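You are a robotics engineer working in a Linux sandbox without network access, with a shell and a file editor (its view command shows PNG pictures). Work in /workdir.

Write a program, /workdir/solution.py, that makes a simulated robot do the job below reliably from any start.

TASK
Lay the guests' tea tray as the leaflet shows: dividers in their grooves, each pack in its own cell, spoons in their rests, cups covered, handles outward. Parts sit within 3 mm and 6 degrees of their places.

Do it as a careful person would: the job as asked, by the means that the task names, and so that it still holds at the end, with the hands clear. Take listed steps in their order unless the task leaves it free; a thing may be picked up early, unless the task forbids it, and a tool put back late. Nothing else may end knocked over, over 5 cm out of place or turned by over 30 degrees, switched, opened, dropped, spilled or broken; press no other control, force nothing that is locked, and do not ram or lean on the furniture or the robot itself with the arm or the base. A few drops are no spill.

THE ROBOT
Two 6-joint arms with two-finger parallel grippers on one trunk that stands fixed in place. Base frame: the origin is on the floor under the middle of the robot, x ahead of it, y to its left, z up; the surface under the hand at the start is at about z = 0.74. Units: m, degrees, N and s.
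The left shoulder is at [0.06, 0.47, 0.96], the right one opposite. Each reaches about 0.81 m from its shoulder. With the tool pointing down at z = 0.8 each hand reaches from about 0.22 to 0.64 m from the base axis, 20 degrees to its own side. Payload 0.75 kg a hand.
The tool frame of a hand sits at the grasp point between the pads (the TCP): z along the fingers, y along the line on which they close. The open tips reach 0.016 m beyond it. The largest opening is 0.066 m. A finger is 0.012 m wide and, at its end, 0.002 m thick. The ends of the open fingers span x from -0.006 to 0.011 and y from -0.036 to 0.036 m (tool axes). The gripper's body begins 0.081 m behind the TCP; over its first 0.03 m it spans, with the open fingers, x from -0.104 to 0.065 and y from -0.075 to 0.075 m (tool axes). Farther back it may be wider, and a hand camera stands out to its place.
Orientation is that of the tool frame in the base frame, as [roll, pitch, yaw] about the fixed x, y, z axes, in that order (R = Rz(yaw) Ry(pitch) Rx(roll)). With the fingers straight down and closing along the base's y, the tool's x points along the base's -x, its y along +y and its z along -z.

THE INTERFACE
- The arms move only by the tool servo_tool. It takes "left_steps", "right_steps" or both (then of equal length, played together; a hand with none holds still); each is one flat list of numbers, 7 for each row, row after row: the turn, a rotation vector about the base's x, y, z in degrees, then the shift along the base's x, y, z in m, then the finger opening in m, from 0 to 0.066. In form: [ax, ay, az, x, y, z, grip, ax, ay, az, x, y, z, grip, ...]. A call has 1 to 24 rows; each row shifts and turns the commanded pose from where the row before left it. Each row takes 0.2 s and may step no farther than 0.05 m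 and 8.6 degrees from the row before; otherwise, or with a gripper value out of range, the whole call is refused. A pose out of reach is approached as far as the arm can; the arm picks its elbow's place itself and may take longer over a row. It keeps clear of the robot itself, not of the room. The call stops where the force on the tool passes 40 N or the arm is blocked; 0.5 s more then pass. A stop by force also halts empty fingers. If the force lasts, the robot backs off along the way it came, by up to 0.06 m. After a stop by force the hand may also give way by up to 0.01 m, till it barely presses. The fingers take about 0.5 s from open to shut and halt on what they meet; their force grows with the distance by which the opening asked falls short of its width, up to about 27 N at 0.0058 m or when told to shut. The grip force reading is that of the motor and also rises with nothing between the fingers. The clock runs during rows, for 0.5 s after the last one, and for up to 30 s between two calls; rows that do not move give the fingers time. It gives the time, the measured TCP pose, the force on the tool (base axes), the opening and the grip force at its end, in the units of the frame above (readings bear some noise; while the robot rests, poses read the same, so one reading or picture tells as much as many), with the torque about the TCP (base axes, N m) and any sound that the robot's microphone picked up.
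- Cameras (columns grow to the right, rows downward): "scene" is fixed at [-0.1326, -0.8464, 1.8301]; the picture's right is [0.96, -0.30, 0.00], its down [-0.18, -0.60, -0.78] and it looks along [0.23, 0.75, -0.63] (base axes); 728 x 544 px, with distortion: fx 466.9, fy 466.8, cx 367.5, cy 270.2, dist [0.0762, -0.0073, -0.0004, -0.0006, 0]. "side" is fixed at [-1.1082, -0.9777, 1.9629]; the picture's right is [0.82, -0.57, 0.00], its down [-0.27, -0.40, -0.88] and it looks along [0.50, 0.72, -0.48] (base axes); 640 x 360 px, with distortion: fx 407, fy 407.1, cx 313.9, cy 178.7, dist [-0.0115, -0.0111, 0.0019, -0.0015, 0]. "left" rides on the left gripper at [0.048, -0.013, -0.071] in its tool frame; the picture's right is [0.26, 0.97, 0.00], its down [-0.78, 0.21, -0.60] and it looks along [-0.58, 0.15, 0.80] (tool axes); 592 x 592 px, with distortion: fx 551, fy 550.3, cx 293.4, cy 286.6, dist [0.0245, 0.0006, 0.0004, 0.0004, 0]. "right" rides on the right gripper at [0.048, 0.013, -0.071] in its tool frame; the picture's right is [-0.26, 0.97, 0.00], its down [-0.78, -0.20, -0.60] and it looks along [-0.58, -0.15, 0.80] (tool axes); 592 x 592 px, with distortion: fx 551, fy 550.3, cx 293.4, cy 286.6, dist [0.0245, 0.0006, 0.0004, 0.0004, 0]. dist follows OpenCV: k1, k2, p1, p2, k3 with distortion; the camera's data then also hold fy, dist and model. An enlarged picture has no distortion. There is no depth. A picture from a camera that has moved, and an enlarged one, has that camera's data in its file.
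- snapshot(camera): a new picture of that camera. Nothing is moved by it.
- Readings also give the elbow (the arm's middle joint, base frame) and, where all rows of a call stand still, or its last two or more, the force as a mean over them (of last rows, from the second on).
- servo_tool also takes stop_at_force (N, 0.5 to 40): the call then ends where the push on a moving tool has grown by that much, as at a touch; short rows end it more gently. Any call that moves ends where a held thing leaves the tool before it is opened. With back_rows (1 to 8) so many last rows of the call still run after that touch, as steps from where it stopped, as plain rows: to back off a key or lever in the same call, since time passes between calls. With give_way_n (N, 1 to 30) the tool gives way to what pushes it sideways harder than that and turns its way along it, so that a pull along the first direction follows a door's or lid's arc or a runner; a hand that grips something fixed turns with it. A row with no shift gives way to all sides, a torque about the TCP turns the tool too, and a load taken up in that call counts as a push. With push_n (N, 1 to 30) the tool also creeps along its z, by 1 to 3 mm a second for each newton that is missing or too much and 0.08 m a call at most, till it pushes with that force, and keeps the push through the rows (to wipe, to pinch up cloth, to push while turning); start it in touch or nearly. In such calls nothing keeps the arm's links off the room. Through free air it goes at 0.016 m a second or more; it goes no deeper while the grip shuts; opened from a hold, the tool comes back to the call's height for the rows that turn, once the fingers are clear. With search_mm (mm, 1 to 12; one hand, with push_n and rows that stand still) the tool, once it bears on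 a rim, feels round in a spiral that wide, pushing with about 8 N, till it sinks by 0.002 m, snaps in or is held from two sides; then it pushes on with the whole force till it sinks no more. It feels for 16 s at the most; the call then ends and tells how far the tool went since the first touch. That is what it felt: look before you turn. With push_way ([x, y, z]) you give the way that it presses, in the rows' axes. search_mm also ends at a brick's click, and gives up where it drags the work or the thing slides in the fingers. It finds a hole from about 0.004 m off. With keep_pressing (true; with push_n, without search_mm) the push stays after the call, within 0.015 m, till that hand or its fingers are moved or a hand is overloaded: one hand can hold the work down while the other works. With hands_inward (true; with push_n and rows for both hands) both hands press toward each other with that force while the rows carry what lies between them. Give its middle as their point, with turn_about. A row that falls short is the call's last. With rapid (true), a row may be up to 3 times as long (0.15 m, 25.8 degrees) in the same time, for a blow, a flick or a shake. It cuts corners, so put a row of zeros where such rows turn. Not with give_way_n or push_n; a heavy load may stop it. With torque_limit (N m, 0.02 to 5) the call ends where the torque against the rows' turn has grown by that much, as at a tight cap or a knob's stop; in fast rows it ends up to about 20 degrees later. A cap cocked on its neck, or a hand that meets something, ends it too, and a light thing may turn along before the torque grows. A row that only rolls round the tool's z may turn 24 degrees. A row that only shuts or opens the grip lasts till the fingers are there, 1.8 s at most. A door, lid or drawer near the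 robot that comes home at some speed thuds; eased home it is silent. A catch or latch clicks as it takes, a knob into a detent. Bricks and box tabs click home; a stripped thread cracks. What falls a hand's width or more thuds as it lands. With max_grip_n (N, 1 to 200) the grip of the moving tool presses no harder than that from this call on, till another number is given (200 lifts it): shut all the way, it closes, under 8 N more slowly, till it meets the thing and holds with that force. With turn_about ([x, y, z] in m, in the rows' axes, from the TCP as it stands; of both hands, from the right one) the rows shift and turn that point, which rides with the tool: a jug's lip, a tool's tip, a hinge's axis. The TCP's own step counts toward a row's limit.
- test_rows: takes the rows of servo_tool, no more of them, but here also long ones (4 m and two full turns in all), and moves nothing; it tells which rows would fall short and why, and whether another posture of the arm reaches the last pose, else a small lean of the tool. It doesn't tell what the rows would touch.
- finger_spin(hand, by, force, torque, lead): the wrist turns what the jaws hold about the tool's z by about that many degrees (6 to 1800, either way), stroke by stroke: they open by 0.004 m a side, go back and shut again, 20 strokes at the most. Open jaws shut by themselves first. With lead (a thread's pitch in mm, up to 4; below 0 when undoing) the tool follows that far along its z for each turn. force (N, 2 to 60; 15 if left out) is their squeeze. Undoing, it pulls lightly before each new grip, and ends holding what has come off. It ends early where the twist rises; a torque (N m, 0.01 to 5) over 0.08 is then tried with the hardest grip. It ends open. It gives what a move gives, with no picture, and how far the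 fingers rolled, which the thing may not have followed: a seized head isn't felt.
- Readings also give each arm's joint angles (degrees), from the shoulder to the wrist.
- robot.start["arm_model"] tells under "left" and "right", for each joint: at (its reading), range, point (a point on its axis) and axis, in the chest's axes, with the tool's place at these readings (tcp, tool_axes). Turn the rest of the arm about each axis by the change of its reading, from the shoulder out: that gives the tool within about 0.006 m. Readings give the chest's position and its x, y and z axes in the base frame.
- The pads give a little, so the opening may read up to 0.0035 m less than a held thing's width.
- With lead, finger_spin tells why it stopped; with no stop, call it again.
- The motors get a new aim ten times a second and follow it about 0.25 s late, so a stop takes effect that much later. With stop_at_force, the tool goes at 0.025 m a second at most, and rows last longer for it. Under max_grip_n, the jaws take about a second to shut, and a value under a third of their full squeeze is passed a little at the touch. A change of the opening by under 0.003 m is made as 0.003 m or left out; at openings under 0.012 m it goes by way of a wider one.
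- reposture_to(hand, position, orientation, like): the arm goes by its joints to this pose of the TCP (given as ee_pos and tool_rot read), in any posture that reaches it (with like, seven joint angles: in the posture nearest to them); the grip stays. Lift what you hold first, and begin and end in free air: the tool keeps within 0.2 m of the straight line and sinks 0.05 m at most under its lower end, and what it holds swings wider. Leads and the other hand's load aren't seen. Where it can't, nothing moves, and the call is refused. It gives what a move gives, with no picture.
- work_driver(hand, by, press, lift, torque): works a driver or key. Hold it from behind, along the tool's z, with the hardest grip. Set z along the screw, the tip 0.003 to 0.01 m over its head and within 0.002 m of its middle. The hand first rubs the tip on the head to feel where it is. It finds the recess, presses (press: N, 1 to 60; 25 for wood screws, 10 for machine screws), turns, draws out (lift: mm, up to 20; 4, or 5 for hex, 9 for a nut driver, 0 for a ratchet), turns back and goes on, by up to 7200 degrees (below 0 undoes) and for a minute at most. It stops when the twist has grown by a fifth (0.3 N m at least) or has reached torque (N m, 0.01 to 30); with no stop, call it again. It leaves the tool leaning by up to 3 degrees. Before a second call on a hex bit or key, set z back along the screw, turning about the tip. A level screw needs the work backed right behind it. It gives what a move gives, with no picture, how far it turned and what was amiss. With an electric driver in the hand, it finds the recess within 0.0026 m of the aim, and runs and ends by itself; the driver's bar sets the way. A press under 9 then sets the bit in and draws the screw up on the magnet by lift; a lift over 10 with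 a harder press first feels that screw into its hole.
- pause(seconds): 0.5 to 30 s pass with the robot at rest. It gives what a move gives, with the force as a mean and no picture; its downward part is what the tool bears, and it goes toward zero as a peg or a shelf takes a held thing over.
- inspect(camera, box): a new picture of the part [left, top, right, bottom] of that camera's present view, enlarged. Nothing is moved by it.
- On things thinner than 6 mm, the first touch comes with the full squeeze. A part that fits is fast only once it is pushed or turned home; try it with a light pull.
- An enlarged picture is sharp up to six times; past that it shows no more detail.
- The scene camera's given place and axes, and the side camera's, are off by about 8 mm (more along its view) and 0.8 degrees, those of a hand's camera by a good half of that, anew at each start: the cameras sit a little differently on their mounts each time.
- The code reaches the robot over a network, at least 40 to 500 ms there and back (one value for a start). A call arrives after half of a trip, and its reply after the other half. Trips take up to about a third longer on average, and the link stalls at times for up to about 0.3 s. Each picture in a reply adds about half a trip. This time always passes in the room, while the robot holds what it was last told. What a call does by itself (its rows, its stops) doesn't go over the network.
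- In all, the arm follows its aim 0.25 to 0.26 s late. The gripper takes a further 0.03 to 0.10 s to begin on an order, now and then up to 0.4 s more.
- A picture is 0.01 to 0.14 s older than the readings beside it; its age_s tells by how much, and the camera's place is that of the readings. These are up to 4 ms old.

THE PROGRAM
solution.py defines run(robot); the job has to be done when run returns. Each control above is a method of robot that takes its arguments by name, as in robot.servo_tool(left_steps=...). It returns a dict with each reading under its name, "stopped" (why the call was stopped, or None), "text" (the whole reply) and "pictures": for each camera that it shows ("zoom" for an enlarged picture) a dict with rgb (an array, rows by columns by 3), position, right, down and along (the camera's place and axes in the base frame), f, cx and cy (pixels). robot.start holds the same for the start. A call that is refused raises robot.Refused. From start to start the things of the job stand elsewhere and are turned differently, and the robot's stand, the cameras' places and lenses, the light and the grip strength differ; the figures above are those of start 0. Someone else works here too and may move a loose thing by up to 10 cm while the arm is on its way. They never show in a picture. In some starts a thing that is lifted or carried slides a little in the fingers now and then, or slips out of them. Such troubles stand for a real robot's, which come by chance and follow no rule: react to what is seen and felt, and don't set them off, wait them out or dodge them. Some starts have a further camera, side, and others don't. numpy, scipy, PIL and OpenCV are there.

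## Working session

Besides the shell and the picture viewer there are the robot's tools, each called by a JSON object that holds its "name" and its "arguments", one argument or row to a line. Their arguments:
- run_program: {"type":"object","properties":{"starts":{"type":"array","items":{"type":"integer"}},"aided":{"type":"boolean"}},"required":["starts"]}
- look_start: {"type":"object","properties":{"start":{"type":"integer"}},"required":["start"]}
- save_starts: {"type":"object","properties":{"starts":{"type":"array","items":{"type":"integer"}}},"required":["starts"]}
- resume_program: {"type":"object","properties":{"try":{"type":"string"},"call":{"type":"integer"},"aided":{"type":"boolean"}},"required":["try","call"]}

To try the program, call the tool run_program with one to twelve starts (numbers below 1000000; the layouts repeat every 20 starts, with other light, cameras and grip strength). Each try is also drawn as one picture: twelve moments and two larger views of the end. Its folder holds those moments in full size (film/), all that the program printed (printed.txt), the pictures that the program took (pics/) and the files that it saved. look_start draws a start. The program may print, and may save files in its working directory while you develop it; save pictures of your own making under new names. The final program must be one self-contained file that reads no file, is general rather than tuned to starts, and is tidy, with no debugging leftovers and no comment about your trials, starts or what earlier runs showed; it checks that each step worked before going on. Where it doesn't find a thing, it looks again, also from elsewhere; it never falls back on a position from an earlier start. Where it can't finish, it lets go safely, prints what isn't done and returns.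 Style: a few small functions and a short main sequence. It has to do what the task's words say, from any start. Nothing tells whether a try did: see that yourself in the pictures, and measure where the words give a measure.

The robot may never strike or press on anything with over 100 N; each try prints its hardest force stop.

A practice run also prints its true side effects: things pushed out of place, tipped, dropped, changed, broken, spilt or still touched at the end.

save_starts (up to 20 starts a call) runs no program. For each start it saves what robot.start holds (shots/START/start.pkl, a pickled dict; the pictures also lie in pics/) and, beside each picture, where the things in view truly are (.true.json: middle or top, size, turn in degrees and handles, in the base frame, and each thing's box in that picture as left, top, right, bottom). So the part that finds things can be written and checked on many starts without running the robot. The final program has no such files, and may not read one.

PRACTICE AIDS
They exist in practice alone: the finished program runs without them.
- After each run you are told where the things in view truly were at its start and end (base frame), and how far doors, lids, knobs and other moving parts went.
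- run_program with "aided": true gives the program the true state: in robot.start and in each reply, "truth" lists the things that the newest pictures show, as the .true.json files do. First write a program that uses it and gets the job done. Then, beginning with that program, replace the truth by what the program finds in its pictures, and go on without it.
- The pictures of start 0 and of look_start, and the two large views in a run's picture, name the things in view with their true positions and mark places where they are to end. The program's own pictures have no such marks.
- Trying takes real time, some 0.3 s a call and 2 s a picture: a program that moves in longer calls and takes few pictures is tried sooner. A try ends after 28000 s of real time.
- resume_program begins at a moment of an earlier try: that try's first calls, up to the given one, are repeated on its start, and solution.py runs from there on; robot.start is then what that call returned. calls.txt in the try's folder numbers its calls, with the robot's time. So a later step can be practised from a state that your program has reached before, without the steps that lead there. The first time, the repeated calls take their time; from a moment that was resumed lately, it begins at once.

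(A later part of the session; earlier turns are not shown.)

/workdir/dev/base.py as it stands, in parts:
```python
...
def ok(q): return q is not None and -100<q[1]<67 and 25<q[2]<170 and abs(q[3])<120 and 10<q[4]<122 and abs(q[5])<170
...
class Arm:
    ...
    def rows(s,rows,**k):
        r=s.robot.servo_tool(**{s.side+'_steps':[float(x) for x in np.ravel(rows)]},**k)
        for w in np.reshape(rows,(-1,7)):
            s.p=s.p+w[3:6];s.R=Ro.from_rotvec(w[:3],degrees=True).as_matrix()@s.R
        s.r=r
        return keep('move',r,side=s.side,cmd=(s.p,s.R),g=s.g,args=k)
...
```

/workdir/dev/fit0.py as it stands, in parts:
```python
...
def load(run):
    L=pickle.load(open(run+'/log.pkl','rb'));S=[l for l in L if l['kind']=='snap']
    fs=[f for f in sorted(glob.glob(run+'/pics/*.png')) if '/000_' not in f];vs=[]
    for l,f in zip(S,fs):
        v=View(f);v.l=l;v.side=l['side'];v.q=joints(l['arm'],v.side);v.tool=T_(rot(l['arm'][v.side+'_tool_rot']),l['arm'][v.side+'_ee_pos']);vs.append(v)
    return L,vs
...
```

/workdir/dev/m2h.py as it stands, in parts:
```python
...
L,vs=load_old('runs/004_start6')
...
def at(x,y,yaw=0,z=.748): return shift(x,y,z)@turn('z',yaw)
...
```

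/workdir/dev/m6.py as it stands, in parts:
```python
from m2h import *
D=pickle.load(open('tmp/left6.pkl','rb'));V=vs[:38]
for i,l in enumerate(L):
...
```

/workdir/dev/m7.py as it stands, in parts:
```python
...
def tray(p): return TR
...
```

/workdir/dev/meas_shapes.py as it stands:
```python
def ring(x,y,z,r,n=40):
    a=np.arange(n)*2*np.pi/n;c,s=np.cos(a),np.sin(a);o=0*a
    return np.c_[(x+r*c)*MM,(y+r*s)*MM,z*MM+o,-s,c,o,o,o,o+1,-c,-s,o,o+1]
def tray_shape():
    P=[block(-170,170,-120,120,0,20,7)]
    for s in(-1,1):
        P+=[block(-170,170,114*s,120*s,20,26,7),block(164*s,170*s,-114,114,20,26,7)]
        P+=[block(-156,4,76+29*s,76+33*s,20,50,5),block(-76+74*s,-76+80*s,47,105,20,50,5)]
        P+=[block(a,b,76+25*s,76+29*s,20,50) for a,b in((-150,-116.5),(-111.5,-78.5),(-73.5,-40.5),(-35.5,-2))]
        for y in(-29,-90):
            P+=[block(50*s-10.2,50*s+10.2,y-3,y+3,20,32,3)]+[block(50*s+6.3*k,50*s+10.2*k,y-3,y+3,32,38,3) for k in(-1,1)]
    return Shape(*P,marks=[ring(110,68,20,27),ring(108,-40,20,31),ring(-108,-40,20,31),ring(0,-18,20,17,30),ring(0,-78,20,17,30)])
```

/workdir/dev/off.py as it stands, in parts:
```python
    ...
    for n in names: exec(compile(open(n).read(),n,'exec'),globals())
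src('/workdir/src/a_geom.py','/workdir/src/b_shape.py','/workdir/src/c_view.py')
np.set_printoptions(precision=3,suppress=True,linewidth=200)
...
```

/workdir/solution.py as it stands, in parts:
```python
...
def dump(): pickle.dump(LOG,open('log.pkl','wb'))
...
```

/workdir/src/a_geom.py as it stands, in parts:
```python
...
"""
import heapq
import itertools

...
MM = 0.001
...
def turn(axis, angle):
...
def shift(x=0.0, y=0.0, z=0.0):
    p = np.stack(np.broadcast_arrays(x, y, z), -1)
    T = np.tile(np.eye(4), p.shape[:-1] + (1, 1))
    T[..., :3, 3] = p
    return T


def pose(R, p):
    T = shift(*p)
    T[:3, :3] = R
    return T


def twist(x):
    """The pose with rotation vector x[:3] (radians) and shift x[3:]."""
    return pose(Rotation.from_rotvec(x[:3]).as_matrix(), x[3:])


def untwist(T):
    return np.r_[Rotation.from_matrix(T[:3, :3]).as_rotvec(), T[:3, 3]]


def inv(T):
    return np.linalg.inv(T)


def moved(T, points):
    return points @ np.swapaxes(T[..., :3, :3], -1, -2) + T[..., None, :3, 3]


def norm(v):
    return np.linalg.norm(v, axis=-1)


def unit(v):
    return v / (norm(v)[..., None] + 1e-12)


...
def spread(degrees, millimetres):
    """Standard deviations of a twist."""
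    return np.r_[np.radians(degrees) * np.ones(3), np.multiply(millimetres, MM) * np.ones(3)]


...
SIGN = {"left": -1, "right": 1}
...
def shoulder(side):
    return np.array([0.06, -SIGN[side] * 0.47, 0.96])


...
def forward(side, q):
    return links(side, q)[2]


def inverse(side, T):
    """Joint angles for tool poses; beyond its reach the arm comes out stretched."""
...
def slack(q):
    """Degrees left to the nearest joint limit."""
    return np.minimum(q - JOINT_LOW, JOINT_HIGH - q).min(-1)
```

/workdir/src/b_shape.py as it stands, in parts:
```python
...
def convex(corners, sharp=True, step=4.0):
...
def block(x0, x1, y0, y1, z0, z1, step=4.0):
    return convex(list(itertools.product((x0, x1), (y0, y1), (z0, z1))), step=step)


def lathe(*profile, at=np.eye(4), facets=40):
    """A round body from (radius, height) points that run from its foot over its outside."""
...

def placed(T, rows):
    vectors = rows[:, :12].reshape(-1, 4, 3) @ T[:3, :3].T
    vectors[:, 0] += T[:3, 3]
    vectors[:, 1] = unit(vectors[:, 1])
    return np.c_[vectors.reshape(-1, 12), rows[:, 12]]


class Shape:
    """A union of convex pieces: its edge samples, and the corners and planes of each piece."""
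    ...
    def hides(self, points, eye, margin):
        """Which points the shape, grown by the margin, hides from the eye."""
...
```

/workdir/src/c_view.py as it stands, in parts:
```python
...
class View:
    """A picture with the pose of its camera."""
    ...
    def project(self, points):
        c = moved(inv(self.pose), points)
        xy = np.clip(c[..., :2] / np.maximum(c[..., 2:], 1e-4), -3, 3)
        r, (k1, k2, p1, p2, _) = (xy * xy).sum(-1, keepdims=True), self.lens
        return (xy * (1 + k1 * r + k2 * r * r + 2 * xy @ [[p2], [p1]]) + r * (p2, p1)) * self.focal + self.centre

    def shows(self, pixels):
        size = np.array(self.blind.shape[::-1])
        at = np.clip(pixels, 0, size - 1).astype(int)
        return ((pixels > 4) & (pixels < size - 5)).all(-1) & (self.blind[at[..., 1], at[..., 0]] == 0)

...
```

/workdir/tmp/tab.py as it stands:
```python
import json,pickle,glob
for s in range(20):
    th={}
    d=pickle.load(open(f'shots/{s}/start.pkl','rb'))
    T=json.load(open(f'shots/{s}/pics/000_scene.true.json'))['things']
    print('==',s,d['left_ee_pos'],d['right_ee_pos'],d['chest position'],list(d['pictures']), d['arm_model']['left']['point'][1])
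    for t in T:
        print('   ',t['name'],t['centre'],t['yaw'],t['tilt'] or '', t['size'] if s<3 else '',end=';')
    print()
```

View /workdir/tmp/m.png

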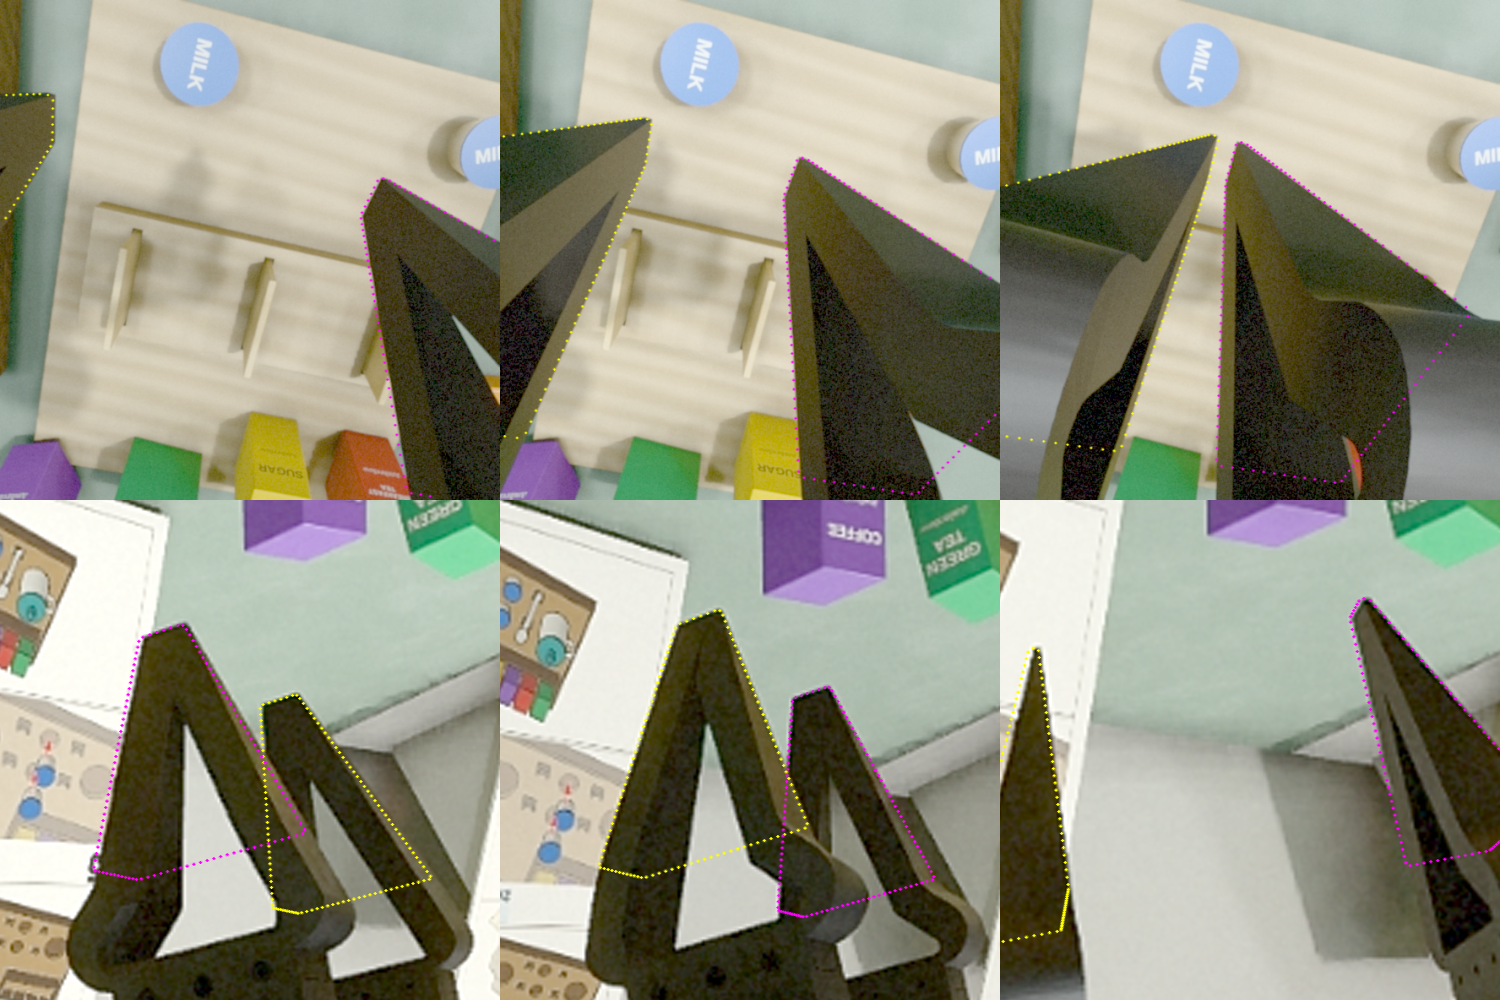

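```bash
cd /workdir && rm -f tmp/m.png
cat > dev/m10.py <<'E'
from m2h import *
D=pickle.load(open('tmp/left6.pkl','rb'));V=vs[:38]
for v in V: v.pose=D[v.name][0]
sh=Shape(block(-16,16,-24,24,-33,33));rows=[]
Ts=[at(.5497,.4184,-8.7,.781),at(.5267,.5495,-93.2,.781),at(.5231,.4854,-93,.781)]
for T in Ts:
    r=[]
    for a,w,d in((0,16,24),(90,24,16),(180,16,24),(270,24,16)):
        X,Z=np.meshgrid(np.arange(-26,26,.25),np.arange(35,-35,-.25));P=moved(T@turn('z',a),np.c_[X.ravel(),0*X.ravel()-d,Z.ravel()]*MM);n=-(T@turn('z',a))[:3,1]
        def sc(v):
            e=v.pose[:3,3]-P.mean(0);ok=v.shows(v.project(P[::97]))
            for O in Ts:
                if O is not T: ok&=~sh.hides(moved(inv(O),P[::97]),(inv(O)@v.pose)[:3,3],0)
            return ok.mean()**2*(unit(e)@n)/norm(e)
        v=max(V,key=sc);im=cv2.remap((255*(v.rgb[...,::-1]/255)**.7).astype(np.uint8),v.project(P).reshape(*X.shape,2).astype(np.float32),None,cv2.INTER_CUBIC)
        cv2.putText(im,f'{a} {sc(v):.1f}',(2,14),0,.5,(255,255,255));r.append(im)
    rows.append(np.hstack(r))
cv2.imwrite('tmp/m.png',np.vstack(rows))
E
python dev/m10.py; python dev/tab.py 2>/dev/null | head -5; python tmp/tab.py | cut -c1-420 | head -24
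```

```text
== 0 [0.3239, 0.1403, 1.007] [0.3714, -0.188, 0.9976] [0.0, 0.0001, 0.96] ['scene', 'right', 'left', 'side'] [0.06, 0.47, 0.0]
    tea tray [0.417, 0.083, 0.765] 92.0  [0.34, 0.24, 0.05];    divider [0.479, 0.482, 0.772] -93.0  [0.004, 0.057, 0.048];    divider [0.476, 0.407, 0.772] -93.0  [0.004, 0.057, 0.048];    divider [0.473, 0.332, 0.772] -93.0  [0.004, 0.057, 0.048];    green tea pack [0.58, 0.37, 0.781] -93.0  [0.032, 0.048, 0.066];    breakfast tea pack [0.585, 0.498, 0.781] -93.0  [0.032, 0.048, 0.066];    coffee pack [0.577, 0.306
== 1 [0.2728, 0.0945, 1.0702] [0.326, -0.1356, 1.0594] [-0.0002, -0.0002, 0.9599] ['scene', 'right', 'left', 'side'] [0.06, 0.47, 0.0]
    tea tray [0.414, 0.092, 0.765] -90.0  [0.34, 0.24, 0.05];    divider [0.458, 0.477, 0.772] -90.0  [0.004, 0.057, 0.048];    divider [0.458, 0.402, 0.772] -90.0  [0.004, 0.057, 0.048];    divider [0.458, 0.327, 0.772] -90.0  [0.004, 0.057, 0.048];    green tea pack [0.563, 0.37, 0.781] -90.0  [0.032, 0.048, 0.066];    breakfast tea pack [0.556, 0.452, 0.781] -166.0  [0.032, 0.048, 0.066];    coffee pack [0.651, 0.
== 2 [0.3223, 0.1455, 1.0042] [0.2774, -0.0787, 1.0408] [-0.0, -0.0001, 0.96] ['scene', 'right', 'left', 'side'] [0.06, 0.47, 0.0]
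    tea tray [0.47, 0.125, 0.765] -97.0  [0.34, 0.24, 0.05];    divider [0.459, 0.53, 0.772] -90.0  [0.004, 0.057, 0.048];    divider [0.459, 0.455, 0.772] -90.0  [0.004, 0.057, 0.048];    divider [0.459, 0.38, 0.772] -90.0  [0.004, 0.057, 0.048];    green tea pack [0.564, 0.423, 0.781] -90.0  [0.032, 0.048, 0.066];    breakfast tea pack [0.564, 0.551, 0.781] -90.0  [0.032, 0.048, 0.066];    coffee pack [0.594, 0.367
== 3 [0.3289, 0.1278, 0.9857] [0.3625, -0.2055, 1.0069] [-0.0, -0.0001, 0.9601] ['scene', 'right', 'left', 'side'] [0.06, 0.47, 0.0]
    tea tray [0.488, 0.031, 0.765] 178.0  ;    divider [0.458, 0.488, 0.772] -92.0  ;    divider [0.455, 0.413, 0.772] -92.0  ;    divider [0.452, 0.338, 0.772] -92.0  ;    green tea pack [0.559, 0.378, 0.781] -92.0  ;    breakfast tea pack [0.563, 0.506, 0.781] -92.0  ;    coffee pack [0.572, 0.311, 0.781] 42.0  ;    sugar pack [0.6, 0.44, 0.781] 36.0  ;    tea cup [0.596, -0.164, 0.781] 28.0  ;    cup cover [0.455,
== 4 [0.3271, 0.1341, 1.0162] [0.2695, -0.1037, 1.0694] [0.0, -0.0001, 0.96] ['scene', 'right', 'left', 'side'] [0.06, 0.47, 0.0]
    tea tray [0.58, 0.136, 0.765] -86.0  ;    divider [0.508, 0.536, 0.772] -90.0  ;    divider [0.508, 0.461, 0.772] -90.0  ;    divider [0.508, 0.386, 0.772] -90.0  ;    green tea pack [0.669, 0.433, 0.779] -48.0 16 ;    breakfast tea pack [0.675, 0.577, 0.778] 129.0 12 ;    coffee pack [0.613, 0.365, 0.781] -90.0  ;    sugar pack [0.613, 0.493, 0.781] -90.0  ;    tea cup [0.639, -0.15, 0.781] -141.0 15 ;    cup co
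== 5 [0.3195, 0.1499, 1.0403] [0.3256, -0.1357, 1.026] [-0.0001, 0.0002, 0.9601] ['scene', 'right', 'left', 'side'] [0.06, 0.47, 0.0]
    tea tray [0.52, 0.106, 0.765] -10.0  ;    divider [0.513, 0.479, 0.772] -93.0  ;    divider [0.51, 0.405, 0.772] -93.0  ;    divider [0.506, 0.33, 0.772] -93.0  ;    green tea pack [0.613, 0.368, 0.781] -93.0  ;    breakfast tea pack [0.619, 0.496, 0.781] -93.0  ;    coffee pack [0.61, 0.304, 0.781] -93.0  ;    sugar pack [0.616, 0.432, 0.781] -93.0  ;    tea cup [0.647, -0.115, 0.78] -52.0 13 ;    cup cover [0.4
== 6 [0.3746, 0.1847, 1.0198] [0.3428, -0.0783, 1.0055] [-0.0001, -0.0, 0.9598] ['scene', 'right', 'left', 'side'] [0.06, 0.47, 0.0]
    tea tray [0.378, 0.139, 0.765] -90.0  ;    divider [0.423, 0.532, 0.772] -93.0  ;    divider [0.418, 0.458, 0.772] -93.0  ;    divider [0.414, 0.383, 0.772] -93.0  ;    green tea pack [0.551, 0.417, 0.781] -9.0  ;    breakfast tea pack [0.529, 0.547, 0.781] -93.0  ;    coffee pack [0.574, 0.34, 0.779] 108.0 15 ;    sugar pack [0.525, 0.483, 0.781] -93.0  ;    tea cup [0.565, -0.121, 0.781] -99.0  ;    cup cover [
== 7 [0.3381, 0.1008, 1.0042] [0.395, -0.331, 1.0615] [0.0001, -0.0001, 0.96] ['scene', 'right', 'left', 'side'] [0.06, 0.47, 0.0]
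    tea tray [0.466, -0.016, 0.765] -176.0  ;    divider [0.495, 0.387, 0.772] -92.0  ;    divider [0.492, 0.312, 0.772] -92.0  ;    divider [0.49, 0.237, 0.772] -92.0  ;    green tea pack [0.596, 0.276, 0.781] -92.0  ;    breakfast tea pack [0.594, 0.407, 0.781] 173.0  ;    coffee pack [0.593, 0.201, 0.781] -137.0  ;    sugar pack [0.599, 0.34, 0.781] -92.0  ;    tea cup [0.616, -0.279, 0.781] 42.0  ;    cup cover [
== 8 [0.3385, 0.0987, 1.0339] [0.2598, -0.1268, 1.0749] [0.0, -0.0, 0.96] ['scene', 'right', 'left', 'side'] [0.06, 0.47, 0.0]
    tea tray [0.513, 0.022, 0.765] -90.0  ;    divider [0.458, 0.435, 0.772] -92.0  ;    divider [0.456, 0.36, 0.772] -92.0  ;    divider [0.454, 0.285, 0.772] -92.0  ;    green tea pack [0.602, 0.31, 0.781] -146.0  ;    breakfast tea pack [0.577, 0.46, 0.781] 3.0  ;    coffee pack [0.582, 0.237, 0.781] 3.0  ;    sugar pack [0.581, 0.39, 0.781] -100.0  ;    tea cup [0.554, -0.23, 0.781] -94.0  ;    cup cover [0.422, 
== 9 [0.3364, 0.1055, 1.0247] [0.3451, -0.2339, 1.0292] [0.0001, -0.0, 0.9599] ['scene', 'right', 'left', 'side'] [0.06, 0.47, 0.0]
    tea tray [0.521, 0.043, 0.765] 176.0  ;    divider [0.509, 0.43, 0.772] -90.0  ;    divider [0.509, 0.355, 0.772] -90.0  ;    divider [0.509, 0.28, 0.772] -90.0  ;    green tea pack [0.638, 0.324, 0.781] 75.0  ;    breakfast tea pack [0.632, 0.464, 0.781] -55.0  ;    coffee pack [0.642, 0.236, 0.781] 115.0  ;    sugar pack [0.614, 0.387, 0.781] -90.0  ;    tea cup [0.625, -0.223, 0.781] -85.0  ;    cup cover [0.5
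== 10 [0.3433, 0.0789, 0.9785] [0.3373, -0.2451, 1.0437] [-0.0001, 0.0, 0.9602] ['scene', 'right', 'left', 'side'] [0.06, 0.47, 0.0]
    tea tray [0.479, -0.02, 0.765] -90.0  ;    divider [0.453, 0.382, 0.772] -87.0  ;    divider [0.458, 0.307, 0.772] -87.0  ;    divider [0.462, 0.232, 0.772] -87.0  ;    green tea pack [0.658, 0.273, 0.756] 166.0 90 ;    breakfast tea pack [0.557, 0.409, 0.781] -87.0  ;    coffee pack [0.572, 0.199, 0.781] -75.0  ;    sugar pack [0.56, 0.345, 0.781] -87.0  ;    tea cup [0.624, -0.253, 0.778] 84.0 14 ;    cup cover
== 11 [0.2839, 0.0472, 1.0768] [0.3477, -0.2305, 1.0708] [0.0001, 0.0, 0.9599] ['scene', 'right', 'left', 'side'] [0.06, 0.47, 0.0]
    tea tray [0.516, -0.023, 0.765] -89.0  ;    divider [0.509, 0.38, 0.772] -90.0  ;    divider [0.509, 0.305, 0.772] -90.0  ;    divider [0.509, 0.23, 0.772] -90.0  ;    green tea pack [0.614, 0.273, 0.781] -90.0  ;    breakfast tea pack [0.648, 0.441, 0.778] -3.0 16 ;    coffee pack [0.642, 0.203, 0.781] -109.0  ;    sugar pack [0.614, 0.337, 0.781] -90.0  ;    tea cup [0.674, -0.262, 0.779] -139.0 11 ;    cup cov
```

View /workdir/tmp/m.png

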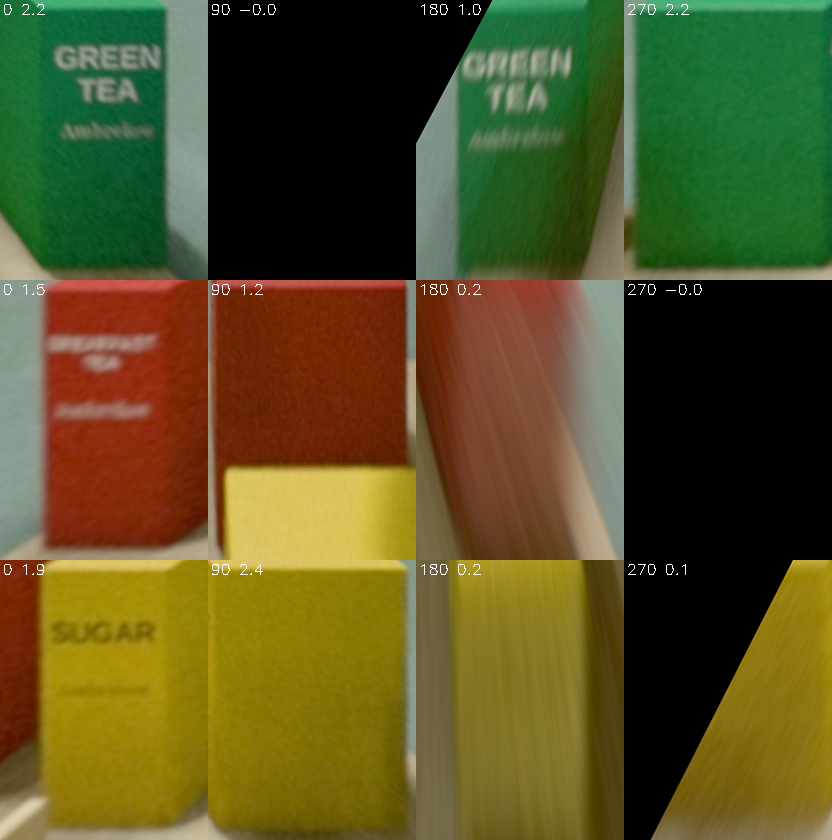

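```bash
cd /workdir
python - <<'E'
s=open('/workdir/src/b_shape.py').read()
s=s.replace('''def placed(T, rows):''','''def rod(a, b, radius):
    """A tube between two points (x, z) of the plane y = 0."""
    d = np.subtract(b, a)
    at = shift(a[0] * MM, 0, a[1] * MM) @ turn("y", np.degrees(np.arctan2(*d)))
    rows, corners = lathe((0, 0), (radius, 0), (radius, norm(d)), (0, norm(d)), at=at, facets=12)
    return rows[rows[:, 12] == 0], corners


def ring(x, y, z, radius, upright=False):
    """A circular edge on a level face, or on an upright round one."""
    normal = (1, 0, 0) if upright else (0, 0, 1)
    row = np.r_[radius * MM, 0, 0, 0, 1, 0, normal, normal, 1][None]
    return np.vstack([placed(shift(x * MM, y * MM, z * MM) @ turn("z", a), row) for a in range(0, 360, 9)])


def placed(T, rows):''')
s+='''
def spoon_rests(xs, ys, z):
    pieces = []
    for x, y in itertools.product(xs, ys):
        pieces.append(block(x - 10.3, x + 10.3, y - 3, y + 3, z, z + 12, 3))
        pieces += [block(x + 6.4 * s, x + 10.3 * s, y - 3, y + 3, z + 12, z + 18, 3) for s in (-1, 1)]
    return pieces


def tray_shape():
    pieces = [block(-170, 170, -120, 120, 0, 20, 7), *spoon_rests((-50, 50), (-29, -90), 20)]
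    for s in (-1, 1):
        pieces += [block(-170, 170, 114 * s, 120 * s, 20, 26, 7), block(164 * s, 170 * s, -114, 114, 20, 26, 7),
                   block(-156, 4, 76 + 29 * s, 76 + 33 * s, 20, 50, 5), block(-76 + 74 * s, -76 + 80 * s, 47, 105, 20, 50, 5)]
        pieces += [block(a, b, 76 + 25 * s, 76 + 29 * s, 20, 50)
                   for a, b in ((-150, -116.5), (-111.5, -78.5), (-73.5, -40.5), (-35.5, -2))]
    recesses = (110, 68, 27), (108, -40, 31), (-108, -40, 31), (0, -18, 17), (0, -78, 17)
    return Shape(*pieces, marks=[ring(x, y, 20, r) for x, y, r in recesses])


def finger(s, gap):
    """The outline of a finger's blade, then the bulge behind it."""
    blade = [(x, y, 15) for x in (-0.3, 9.5) for y in (-0.2, 1.6)] + [(x, y, -35) for x in (-18.7, 19.2) for y in (5, 24.3)]
    bulge = [(x * k, y, z) for k in (-1, 1) for y in (5, 24.5) for x, z in ((18, -29), (29, -35), (33, -46), (21, -76))]
    rows, corners = convex([(x, s * (y + gap / 2), z) for x, y, z in blade], False, 1.0)
    return (rows[rows[:, 2] > -0.026], corners), (rows[:0], np.array([(x, s * (y + gap / 2), z) for x, y, z in bulge]) * MM)


@functools.cache
def fingers(gap):
    return Shape(*finger(-1, gap), *finger(1, gap))


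HANDLE = (29, 22), (43, 25), (49, 32), (49, 51), (43, 57), (29, 57)
BOWL = shift(0, 41 * MM) @ np.diag([1, 17.5 / 12, 1, 1])
TRAY = tray_shape()
RACK_BOARD = Shape(block(-120, 120, -150, 150, 0, 8, 7), block(-100, 100, -37, 37, 8, 24, 5))
SPOON_BOARD = Shape(block(-120, 120, -150, 150, 0, 8, 7), *spoon_rests((-90, -35), (-120, -59), 8))
DIVIDER = Shape(block(-1.85, 1.85, -28.25, 28.25, 0, 48, 3))
PACK = Shape(block(-16, 16, -24, 24, 0, 66, 3))
MILK = Shape(lathe((0, 0), (13.9, 0), (17, 26.4), (0, 26.4)), lathe((0, 26.4), (18.5, 26.4), (18.5, 27.3), (0, 27.3)))
BOTTLE = Shape(lathe((0, 0), (26.1, 0), (26.1, 100), (14, 126), (0, 126)), lathe((0, 128), (15, 128), (15, 142), (0, 142)),
               marks=[ring(0, 0, 40.5, 26.1, True), ring(0, 0, 85.5, 26.1, True)])
SPOON = Shape(block(-4.3, 4.3, -58, 24, 0, 3, 3), lathe((0, -1), (6, -1), (12, 3.5), (0, 3.5), at=BOWL))
CUP = Shape(lathe((0, 0), (30, 0), (30, 66), (0, 66)), *[rod(a, b, 3.5) for a, b in zip(HANDLE, HANDLE[1:])],
            marks=[ring(0, 0, 66, 26.5)])
COVER = Shape(lathe((0, 0), (25, 0), (25, 6), (0, 6)), lathe((0, 6), (31, 6), (31, 8.5), (8, 12.5), (0, 12.5)),
              lathe((0, 12.5), (8, 12.5), (8, 26), (7, 28.8), (0, 28.8)))
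PALM = Shape(block(-22, 22, -75, 75, -100, -76), block(38, 66, -24, 24, -94, -69), block(-114, -35, -36, 36, -141, -98),
             block(-38, 38, -38, 38, -228, -100))

'''
open('/workdir/src/b_shape.py','w').write(s)
s=open('/workdir/src/a_geom.py').read()
s=s.replace('import heapq\n','import functools\n')
open('/workdir/src/a_geom.py','w').write(s)
s=open('/workdir/src/c_view.py').read()
s=s.replace('''    def shows(self, pixels):''','''    def mask(self, shape, T, margin):
        """Marks the pixels that a shape near the camera covers."""
        size = np.array(self.blind.shape[::-1])
        grid = np.stack(np.meshgrid(*[np.arange(1.5, n, 4) for n in size]), -1)
        xy = (grid.reshape(-1, 2) - self.centre) / self.focal
        xy /= 1 + self.lens[0] * (xy * xy).sum(1, keepdims=True)
        C = inv(T) @ self.pose
        hidden = shape.hides(moved(C, np.c_[xy, np.ones(len(xy))]), C[:3, 3], margin)
        self.blind = cv2.dilate(cv2.resize(np.uint8(hidden.reshape(grid.shape[:2])), size), np.ones((5, 5)))

    def shows(self, pixels):''')
open('/workdir/src/c_view.py','w').write(s)
E
cat > src/d_arm.py <<'E'

# ---------------------------------------------------------------- the arms

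PLAY = np.array([0.2, 0.8, 0.4, 0.3, 0.3, 0.3])
ERROR_SPREAD = np.r_[2, 2, 2, 2, 2, 4, spread((0.4, 0.4, 0.01), 2), spread(0.3, 0.7)]


class Stopped(Exception):
    """A move ended early."""


class Arm:
    """One arm. Its methods take and give true poses; the calibration links them to the motors' readings."""

    def __init__(self, robot, side):
        self.robot, self.side, self.errors = robot, side, np.zeros(18)
        self.take(robot.start)
        self.aim, self.gap, self.sag = self.read, self.width, np.zeros(6)
        self.sample = View(robot.start["pictures"][side])
        self.mount = self.given_mount = inv(self.read) @ self.sample.read

    def take(self, reply):
        R = Rotation.from_euler("xyz", reply[self.side + "_tool_rot"], degrees=True).as_matrix()
        self.read, self.width = pose(R, reply[self.side + "_ee_pos"]), reply[self.side + "_width"]
        self.force, self.angles = np.array(reply[self.side + "_ft_force"]), inverse(self.side, self.read)

    def base(self, errors):
        return shift(*shoulder(self.side)) @ twist(errors[6:12]) @ shift(*-shoulder(self.side))

    def true(self, read, errors=None):
        e = self.errors if errors is None else errors
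        return self.base(e) @ forward(self.side, inverse(self.side, read) + e[:6]) @ twist(e[12:])

    def solve(self, T):
        """Motor angles for true tool poses."""
        return inverse(self.side, inv(self.base(self.errors)) @ T @ inv(twist(self.errors[12:]))) - self.errors[:6]

    @property
    def tool(self):
        return self.true(self.read)

    def look(self):
        view = View(self.robot.snapshot(camera=self.side)["pictures"][self.side])
        view.arm, view.tool_read = self, view.read @ inv(self.given_mount)
        return self.locate(view)

    def locate(self, view):
        tool = self.true(view.tool_read)
        view.pose = tool @ self.mount
        view.mask(fingers(round(self.width / MM)), tool, 1 * MM)
        return view

    def send(self, poses, **options):
        """Plays commanded poses, one a row."""
        for first in range(0, len(poses), 24):
            rows = []
            for T in poses[first:first + 24]:
                spin = np.degrees(untwist(T @ inv(self.aim))[:3]).round(1)
                step = (T[:3, 3] - self.aim[:3, 3]).round(4)
                self.aim = pose(Rotation.from_rotvec(spin, degrees=True).as_matrix() @ self.aim[:3, :3], self.aim[:3, 3] + step)
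                rows += [*spin, *step, self.gap]
            reply = self.robot.servo_tool(**{self.side + "_steps": [float(v) for v in rows]}, **options)
            self.take(reply)
            if reply["stopped"]:
                self.aim = self.read
                raise Stopped(reply["stopped"])

    def follow(self, waypoints, pace=1.0, **options):
        """Goes through motor angles, the last leg with the joints' play taken up."""
        way = np.sign(waypoints[-1] - np.vstack([self.angles, *waypoints])[-2])
        goals = [q + self.sag for q in waypoints[:-1]] + [waypoints[-1] + self.sag + way * PLAY]
        poses, start = [], inverse(self.side, self.aim)
        for goal in goals:
            poses += leg(self.side, start, goal, pace)
            start = goal
        self.send(poses, **options)


def leg(side, start, goal, pace):
    """Row poses from one set of joint angles to another, eased at both ends."""
    T = forward(side, np.linspace(start, goal, 41))
    spin = Rotation.from_matrix(T[1:, :3, :3] @ T[:-1, :3, :3].swapaxes(1, 2)).magnitude()
    length = np.r_[0, np.maximum(norm(np.diff(T[:, :3, 3], axis=0)) / 0.048, np.degrees(spin) / 8.2).cumsum()] / pace
    count = int(length[-1]) + 2
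    speeds = np.minimum(1, np.minimum(np.arange(count) + 0.5, count - np.arange(count) - 0.5))
    share = np.interp(speeds.cumsum() / speeds.sum() * length[-1], length, np.linspace(0, 1, 41))
    return list(forward(side, start + share[:, None] * (goal - start)))

E
cat > src/e_look.py <<'E'

# ---------------------------------------------------------------- choosing where to look from

def grid(xs, ys, step, z=0.0):
    x, y = np.meshgrid(np.arange(*xs, step), np.arange(*ys, step), indexing="ij")
    return np.stack([x, y, np.full_like(x, z)], -1)


@functools.cache
def outlooks(side):
    """Tool poses high above everything on the table, in all manner of directions."""
    u = np.random.default_rng(0).uniform((-40, 0.2, 0.94, -45, -25, -180), (80, 0.58, 1.16, 30, 25, 180), (12000, 6)).T
    T = (shift(*shoulder(side)[:2]) @ turn("z", SIGN[side] * u[0]) @ shift(u[1], 0, u[2])
         @ turn("x", u[4]) @ turn("y", 180 - u[3]) @ turn("z", u[5]))
    hand, q = moved(T, PALM.corners), inverse(side, T)
    safe = (hand[..., 2].min(1) > 0.94) & (hand[..., 0].max(1) < 0.66) & (T[:, 0, 3] > 0.2)
    return T[safe & (slack(q) > 8) & (abs(q[:, 3]) < 60) & (q[:, 4] > 30)]


def best_outlook(arm, points, earlier, near):
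    """The tool pose that adds most to what the earlier views show of the points."""
    T = outlooks(arm.side)
    cameras, lens = T @ arm.mount, arm.sample
    rays = cameras[:, None, :3, 3] - points
    worth = lens.shows(lens.project(moved(lens.pose @ inv(cameras), points))) * unit(rays)[..., 2] * np.minimum(1, near / norm(rays))
    for view in earlier:
        apart = norm(unit(rays) - unit(view.pose[:3, 3] - points))
        worth = worth * np.where(view.shows(view.project(points)), np.clip(apart, 0.15, 0.55), 1)
    effort = abs(arm.solve(T) - arm.angles).max(1)
    return T[(worth.sum(1) / (1 + effort / 400)).argmax()]

E
cat > dev/debug.py <<'E'


import pickle as _pk, time as _tm, traceback as _tb
np.set_printoptions(precision=3, suppress=True, linewidth=200)
class Recorder:
    def __init__(s, robot):
        s.r, s.Refused, s.start, s.f, s.n, s.truth = robot, robot.Refused, robot.start, open('calls.pkl', 'wb'), 0, robot.start.get('truth')
        s.keep('start', {}, robot.start)
    def keep(s, name, k, r):
        d = {a: b for a, b in r.items() if a != 'pictures'}
        d['pictures'] = {c: {a: b for a, b in p.items() if a != 'rgb'} for c, p in r.get('pictures', {}).items()}
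        s.last = d; s.truth = d.get('truth', s.truth)
        _pk.dump((name, k, d), s.f); s.f.flush()
    def __getattr__(s, name):
        def call(**k):
            s.n += 1
            try: r = getattr(s.r, name)(**k)
            except s.Refused as e:
                _pk.dump((name, k, {'refused': str(e)}), s.f); raise
            s.keep(name, k, r); return r
        return call
_run = run
def run(robot):
    global REC
    REC = robot if hasattr(robot, 'replay') else Recorder(robot)
    _run(REC)
    import resource; print('cpu %.0f s, %d MB' % (_tm.process_time(), resource.getrusage(0).ru_maxrss / 1024))
E
cat > dev/x_survey.py <<'E'
def run(robot):
    arms={s:Arm(robot,s) for s in SIGN}
    park={s:arms[s].solve(shift(.25,-SIGN[s]*.45,1.08)@turn('y',180)) for s in SIGN}
    arms['right'].follow([park['right']])
    for s,ys in(('left',(-.12,.70)),('right',(-.55,.25))):
        a=arms[s];a.locate_sample=None;a.sample.mask(fingers(66),a.sample.pose@inv(a.mount),2*MM)
        P=grid((.25,.73),ys,.04,.77).reshape(-1,3);seen=[]
        for i in range(9):
            q=a.solve(best_outlook(a,P,seen,.38))
            a.follow([q]);seen.append(a.look())
        a.follow([park[s]])
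E
cat > build.sh <<'E'
#!/bin/bash
# build.sh [extra files...] : src + extras -> solution.py
cd /workdir && cat src/[a-z]_*.py "$@" > solution.py && python -m py_compile solution.py
E
chmod +x build.sh && ./build.sh dev/x_survey.py dev/debug.py && cat > dev/t1.py <<'E'
import sys,pickle,time;sys.path.insert(0,'/workdir')
t=time.time()
from solution import *
import solution
print('import',time.time()-t)
class Fake:
    replay=1
    class Refused(Exception):pass
    def __init__(s):
        s.start=pickle.load(open('shots/4/start.pkl','rb'));s.T={k:pose(Rotation.from_euler('xyz',s.start[k+'_tool_rot'],degrees=True).as_matrix(),s.start[k+'_ee_pos']) for k in SIGN}
        s.M={k:inv(s.T[k])@View(s.start['pictures'][k]).read for k in SIGN};s.rows=0;s.views=[]
    def servo_tool(s,**k):
        r=dict(s.start,stopped=None)
        for side in SIGN:
            for w in np.reshape(k.get(side+'_steps',[]),(-1,7)):
                assert norm(w[:3])<=8.6 and norm(w[3:6])<=.05,w
                s.T[side]=pose(Rotation.from_rotvec(w[:3],degrees=True).as_matrix()@s.T[side][:3,:3],s.T[side][:3,3]+w[3:6]);s.rows+=1;s.low=min(getattr(s,'low',9),s.T[side][2,3])
            r[side+'_ee_pos']=s.T[side][:3,3];r[side+'_tool_rot']=Rotation.from_matrix(s.T[side][:3,:3]).as_euler('xyz',degrees=True)
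        return r
    def snapshot(s,camera):
        C=s.T[camera]@s.M[camera];p=dict(s.start['pictures'][camera],position=C[:3,3],right=C[:3,0],down=C[:3,1],along=C[:3,2])
        print(camera,inverse(camera,s.T[camera]).round(),C[:3,3].round(2),C[:3,2].round(2));v=View(p);v.mask(fingers(66),s.T[camera],.001);s.views.append(v)
        return dict(pictures={camera:p})
f=Fake();run(f);print(f.rows,f.low,len(outlooks('left')))
P=grid((.25,.73),(-.55,.7),.04,.77)
for r in sum(v.shows(v.project(P)).astype(int) for v in f.views)[::-1,::-1]: print(''.join('%x'%x for x in r))
E
python dev/t1.py
```

```text
import 0.6011288166046143
left [ 24.  -9.  85.  21. 100.  59.] [0.29 0.27 1.23] [ 0.33  0.12 -0.94]
left [ 45.  39.  33.  26. 110.  58.] [0.34 0.06 1.16] [ 0.25 -0.04 -0.97]
left [-15. -15.  98. -14. 108. -50.] [0.25 0.58 1.2 ] [ 0.35 -0.01 -0.94]
left [ -31.   20.   57.    3.  107. -133.] [0.44 0.74 1.16] [ 0.   -0.65 -0.76]
left [  13.    9.   69.   -1.   75. -159.] [0.55 0.39 1.22] [-0.13 -0.31 -0.94]
left [  -8.   34.   39.  -18.  100. -119.] [0.57 0.63 1.16] [ 0.03 -0.31 -0.95]
left [ 10. -24.  98.  -8. 111. -59.] [0.24 0.49 1.22] [ 0.32 -0.34 -0.88]
left [ 46. -14. 128. -18.  85.  44.] [0.19 0.33 1.02] [ 0.59  0.43 -0.68]
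left [73. 31. 54.  2. 94. 56.] [ 0.15 -0.01  1.09] [ 0.57 -0.04 -0.82]
right [ 52. -20.  96. -22. 105. -32.] [ 0.22 -0.35  1.22] [ 0.49  0.32 -0.81]
right [ -28.   -8.   97.    5.   87. -123.] [ 0.34 -0.66  1.14] [ 0.19  0.62 -0.76]
right [   8.    0.   79.  -14.   79. -152.] [ 0.5  -0.47  1.22] [-0.11  0.17 -0.98]
right [  44.   29.   53.  -23.   73. -147.] [ 0.53 -0.12  1.15] [-0.06  0.03 -1.  ]
right [ -18.   26.   45.   14.   90. -152.] [ 0.58 -0.64  1.18] [-0.    0.62 -0.79]
right [  4. -24. 100.   5. 112.   1.] [ 0.22 -0.44  1.21] [ 0.45 -0.04 -0.89]
right [74. 38. 35.  2. 95. 56.] [0.16 0.05 1.12] [ 0.61  0.2  -0.77]
right [ 55.  -2.  76.  -9.  83. 136.] [ 0.3  -0.11  1.24] [ 0.24 -0.39 -0.89]
right [ 47.  22.  60.  25.  77. 119.] [ 0.37 -0.02  1.18] [-0.03 -0.07 -1.  ]
cpu 13 s, 295 MB
222 0.9634000000000007 5627
23345555445766789887878444444432
2345565666687899aa97878865555643
24555566899b989aaa98877887555654
34555587998b98999988888886666655
34557767998999aa9889a88986666544
245667779988999b9a99a989a6666544
23556668897889abba99999996666444
12445667757888abaa999aa886665444
22344457656688a9aa99bba887665443
2233444444467899abbaba9887654443
2233243445456699abba987886644343
12332135555555888676656575433343
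```

```bash
cd /workdir && sed -i 's/(12000, 6)/(3200, 6)/' src/e_look.py && sed -i 's/ys,.04,.77/ys,.06,.77/; s/range(9)/range(8)/' dev/x_survey.py && ./build.sh dev/x_survey.py dev/debug.py && python dev/t1.py | tail -14; rm -f calls.pkl; free -m
```

```text
cpu 4 s, 134 MB
212 0.9990000000000008 1490
34345564436654567775443232112211
34455566666654667887666233233422
44454566778745668887677664334543
34455666778855678976678755544554
24455667888965699986687756665554
244566668889667a9986787656666663
224566667887677aa987787656666654
23456666778777799997777656666554
23366555767767798997777766665554
223454446667678a99a8777765655434
11124444657767889998776656654433
11113333445577879997554544445433
               total        used        free      shared  buff/cache   available
Mem:            3984         348        3569          13         285        3636
Swap:              0           0           0
```

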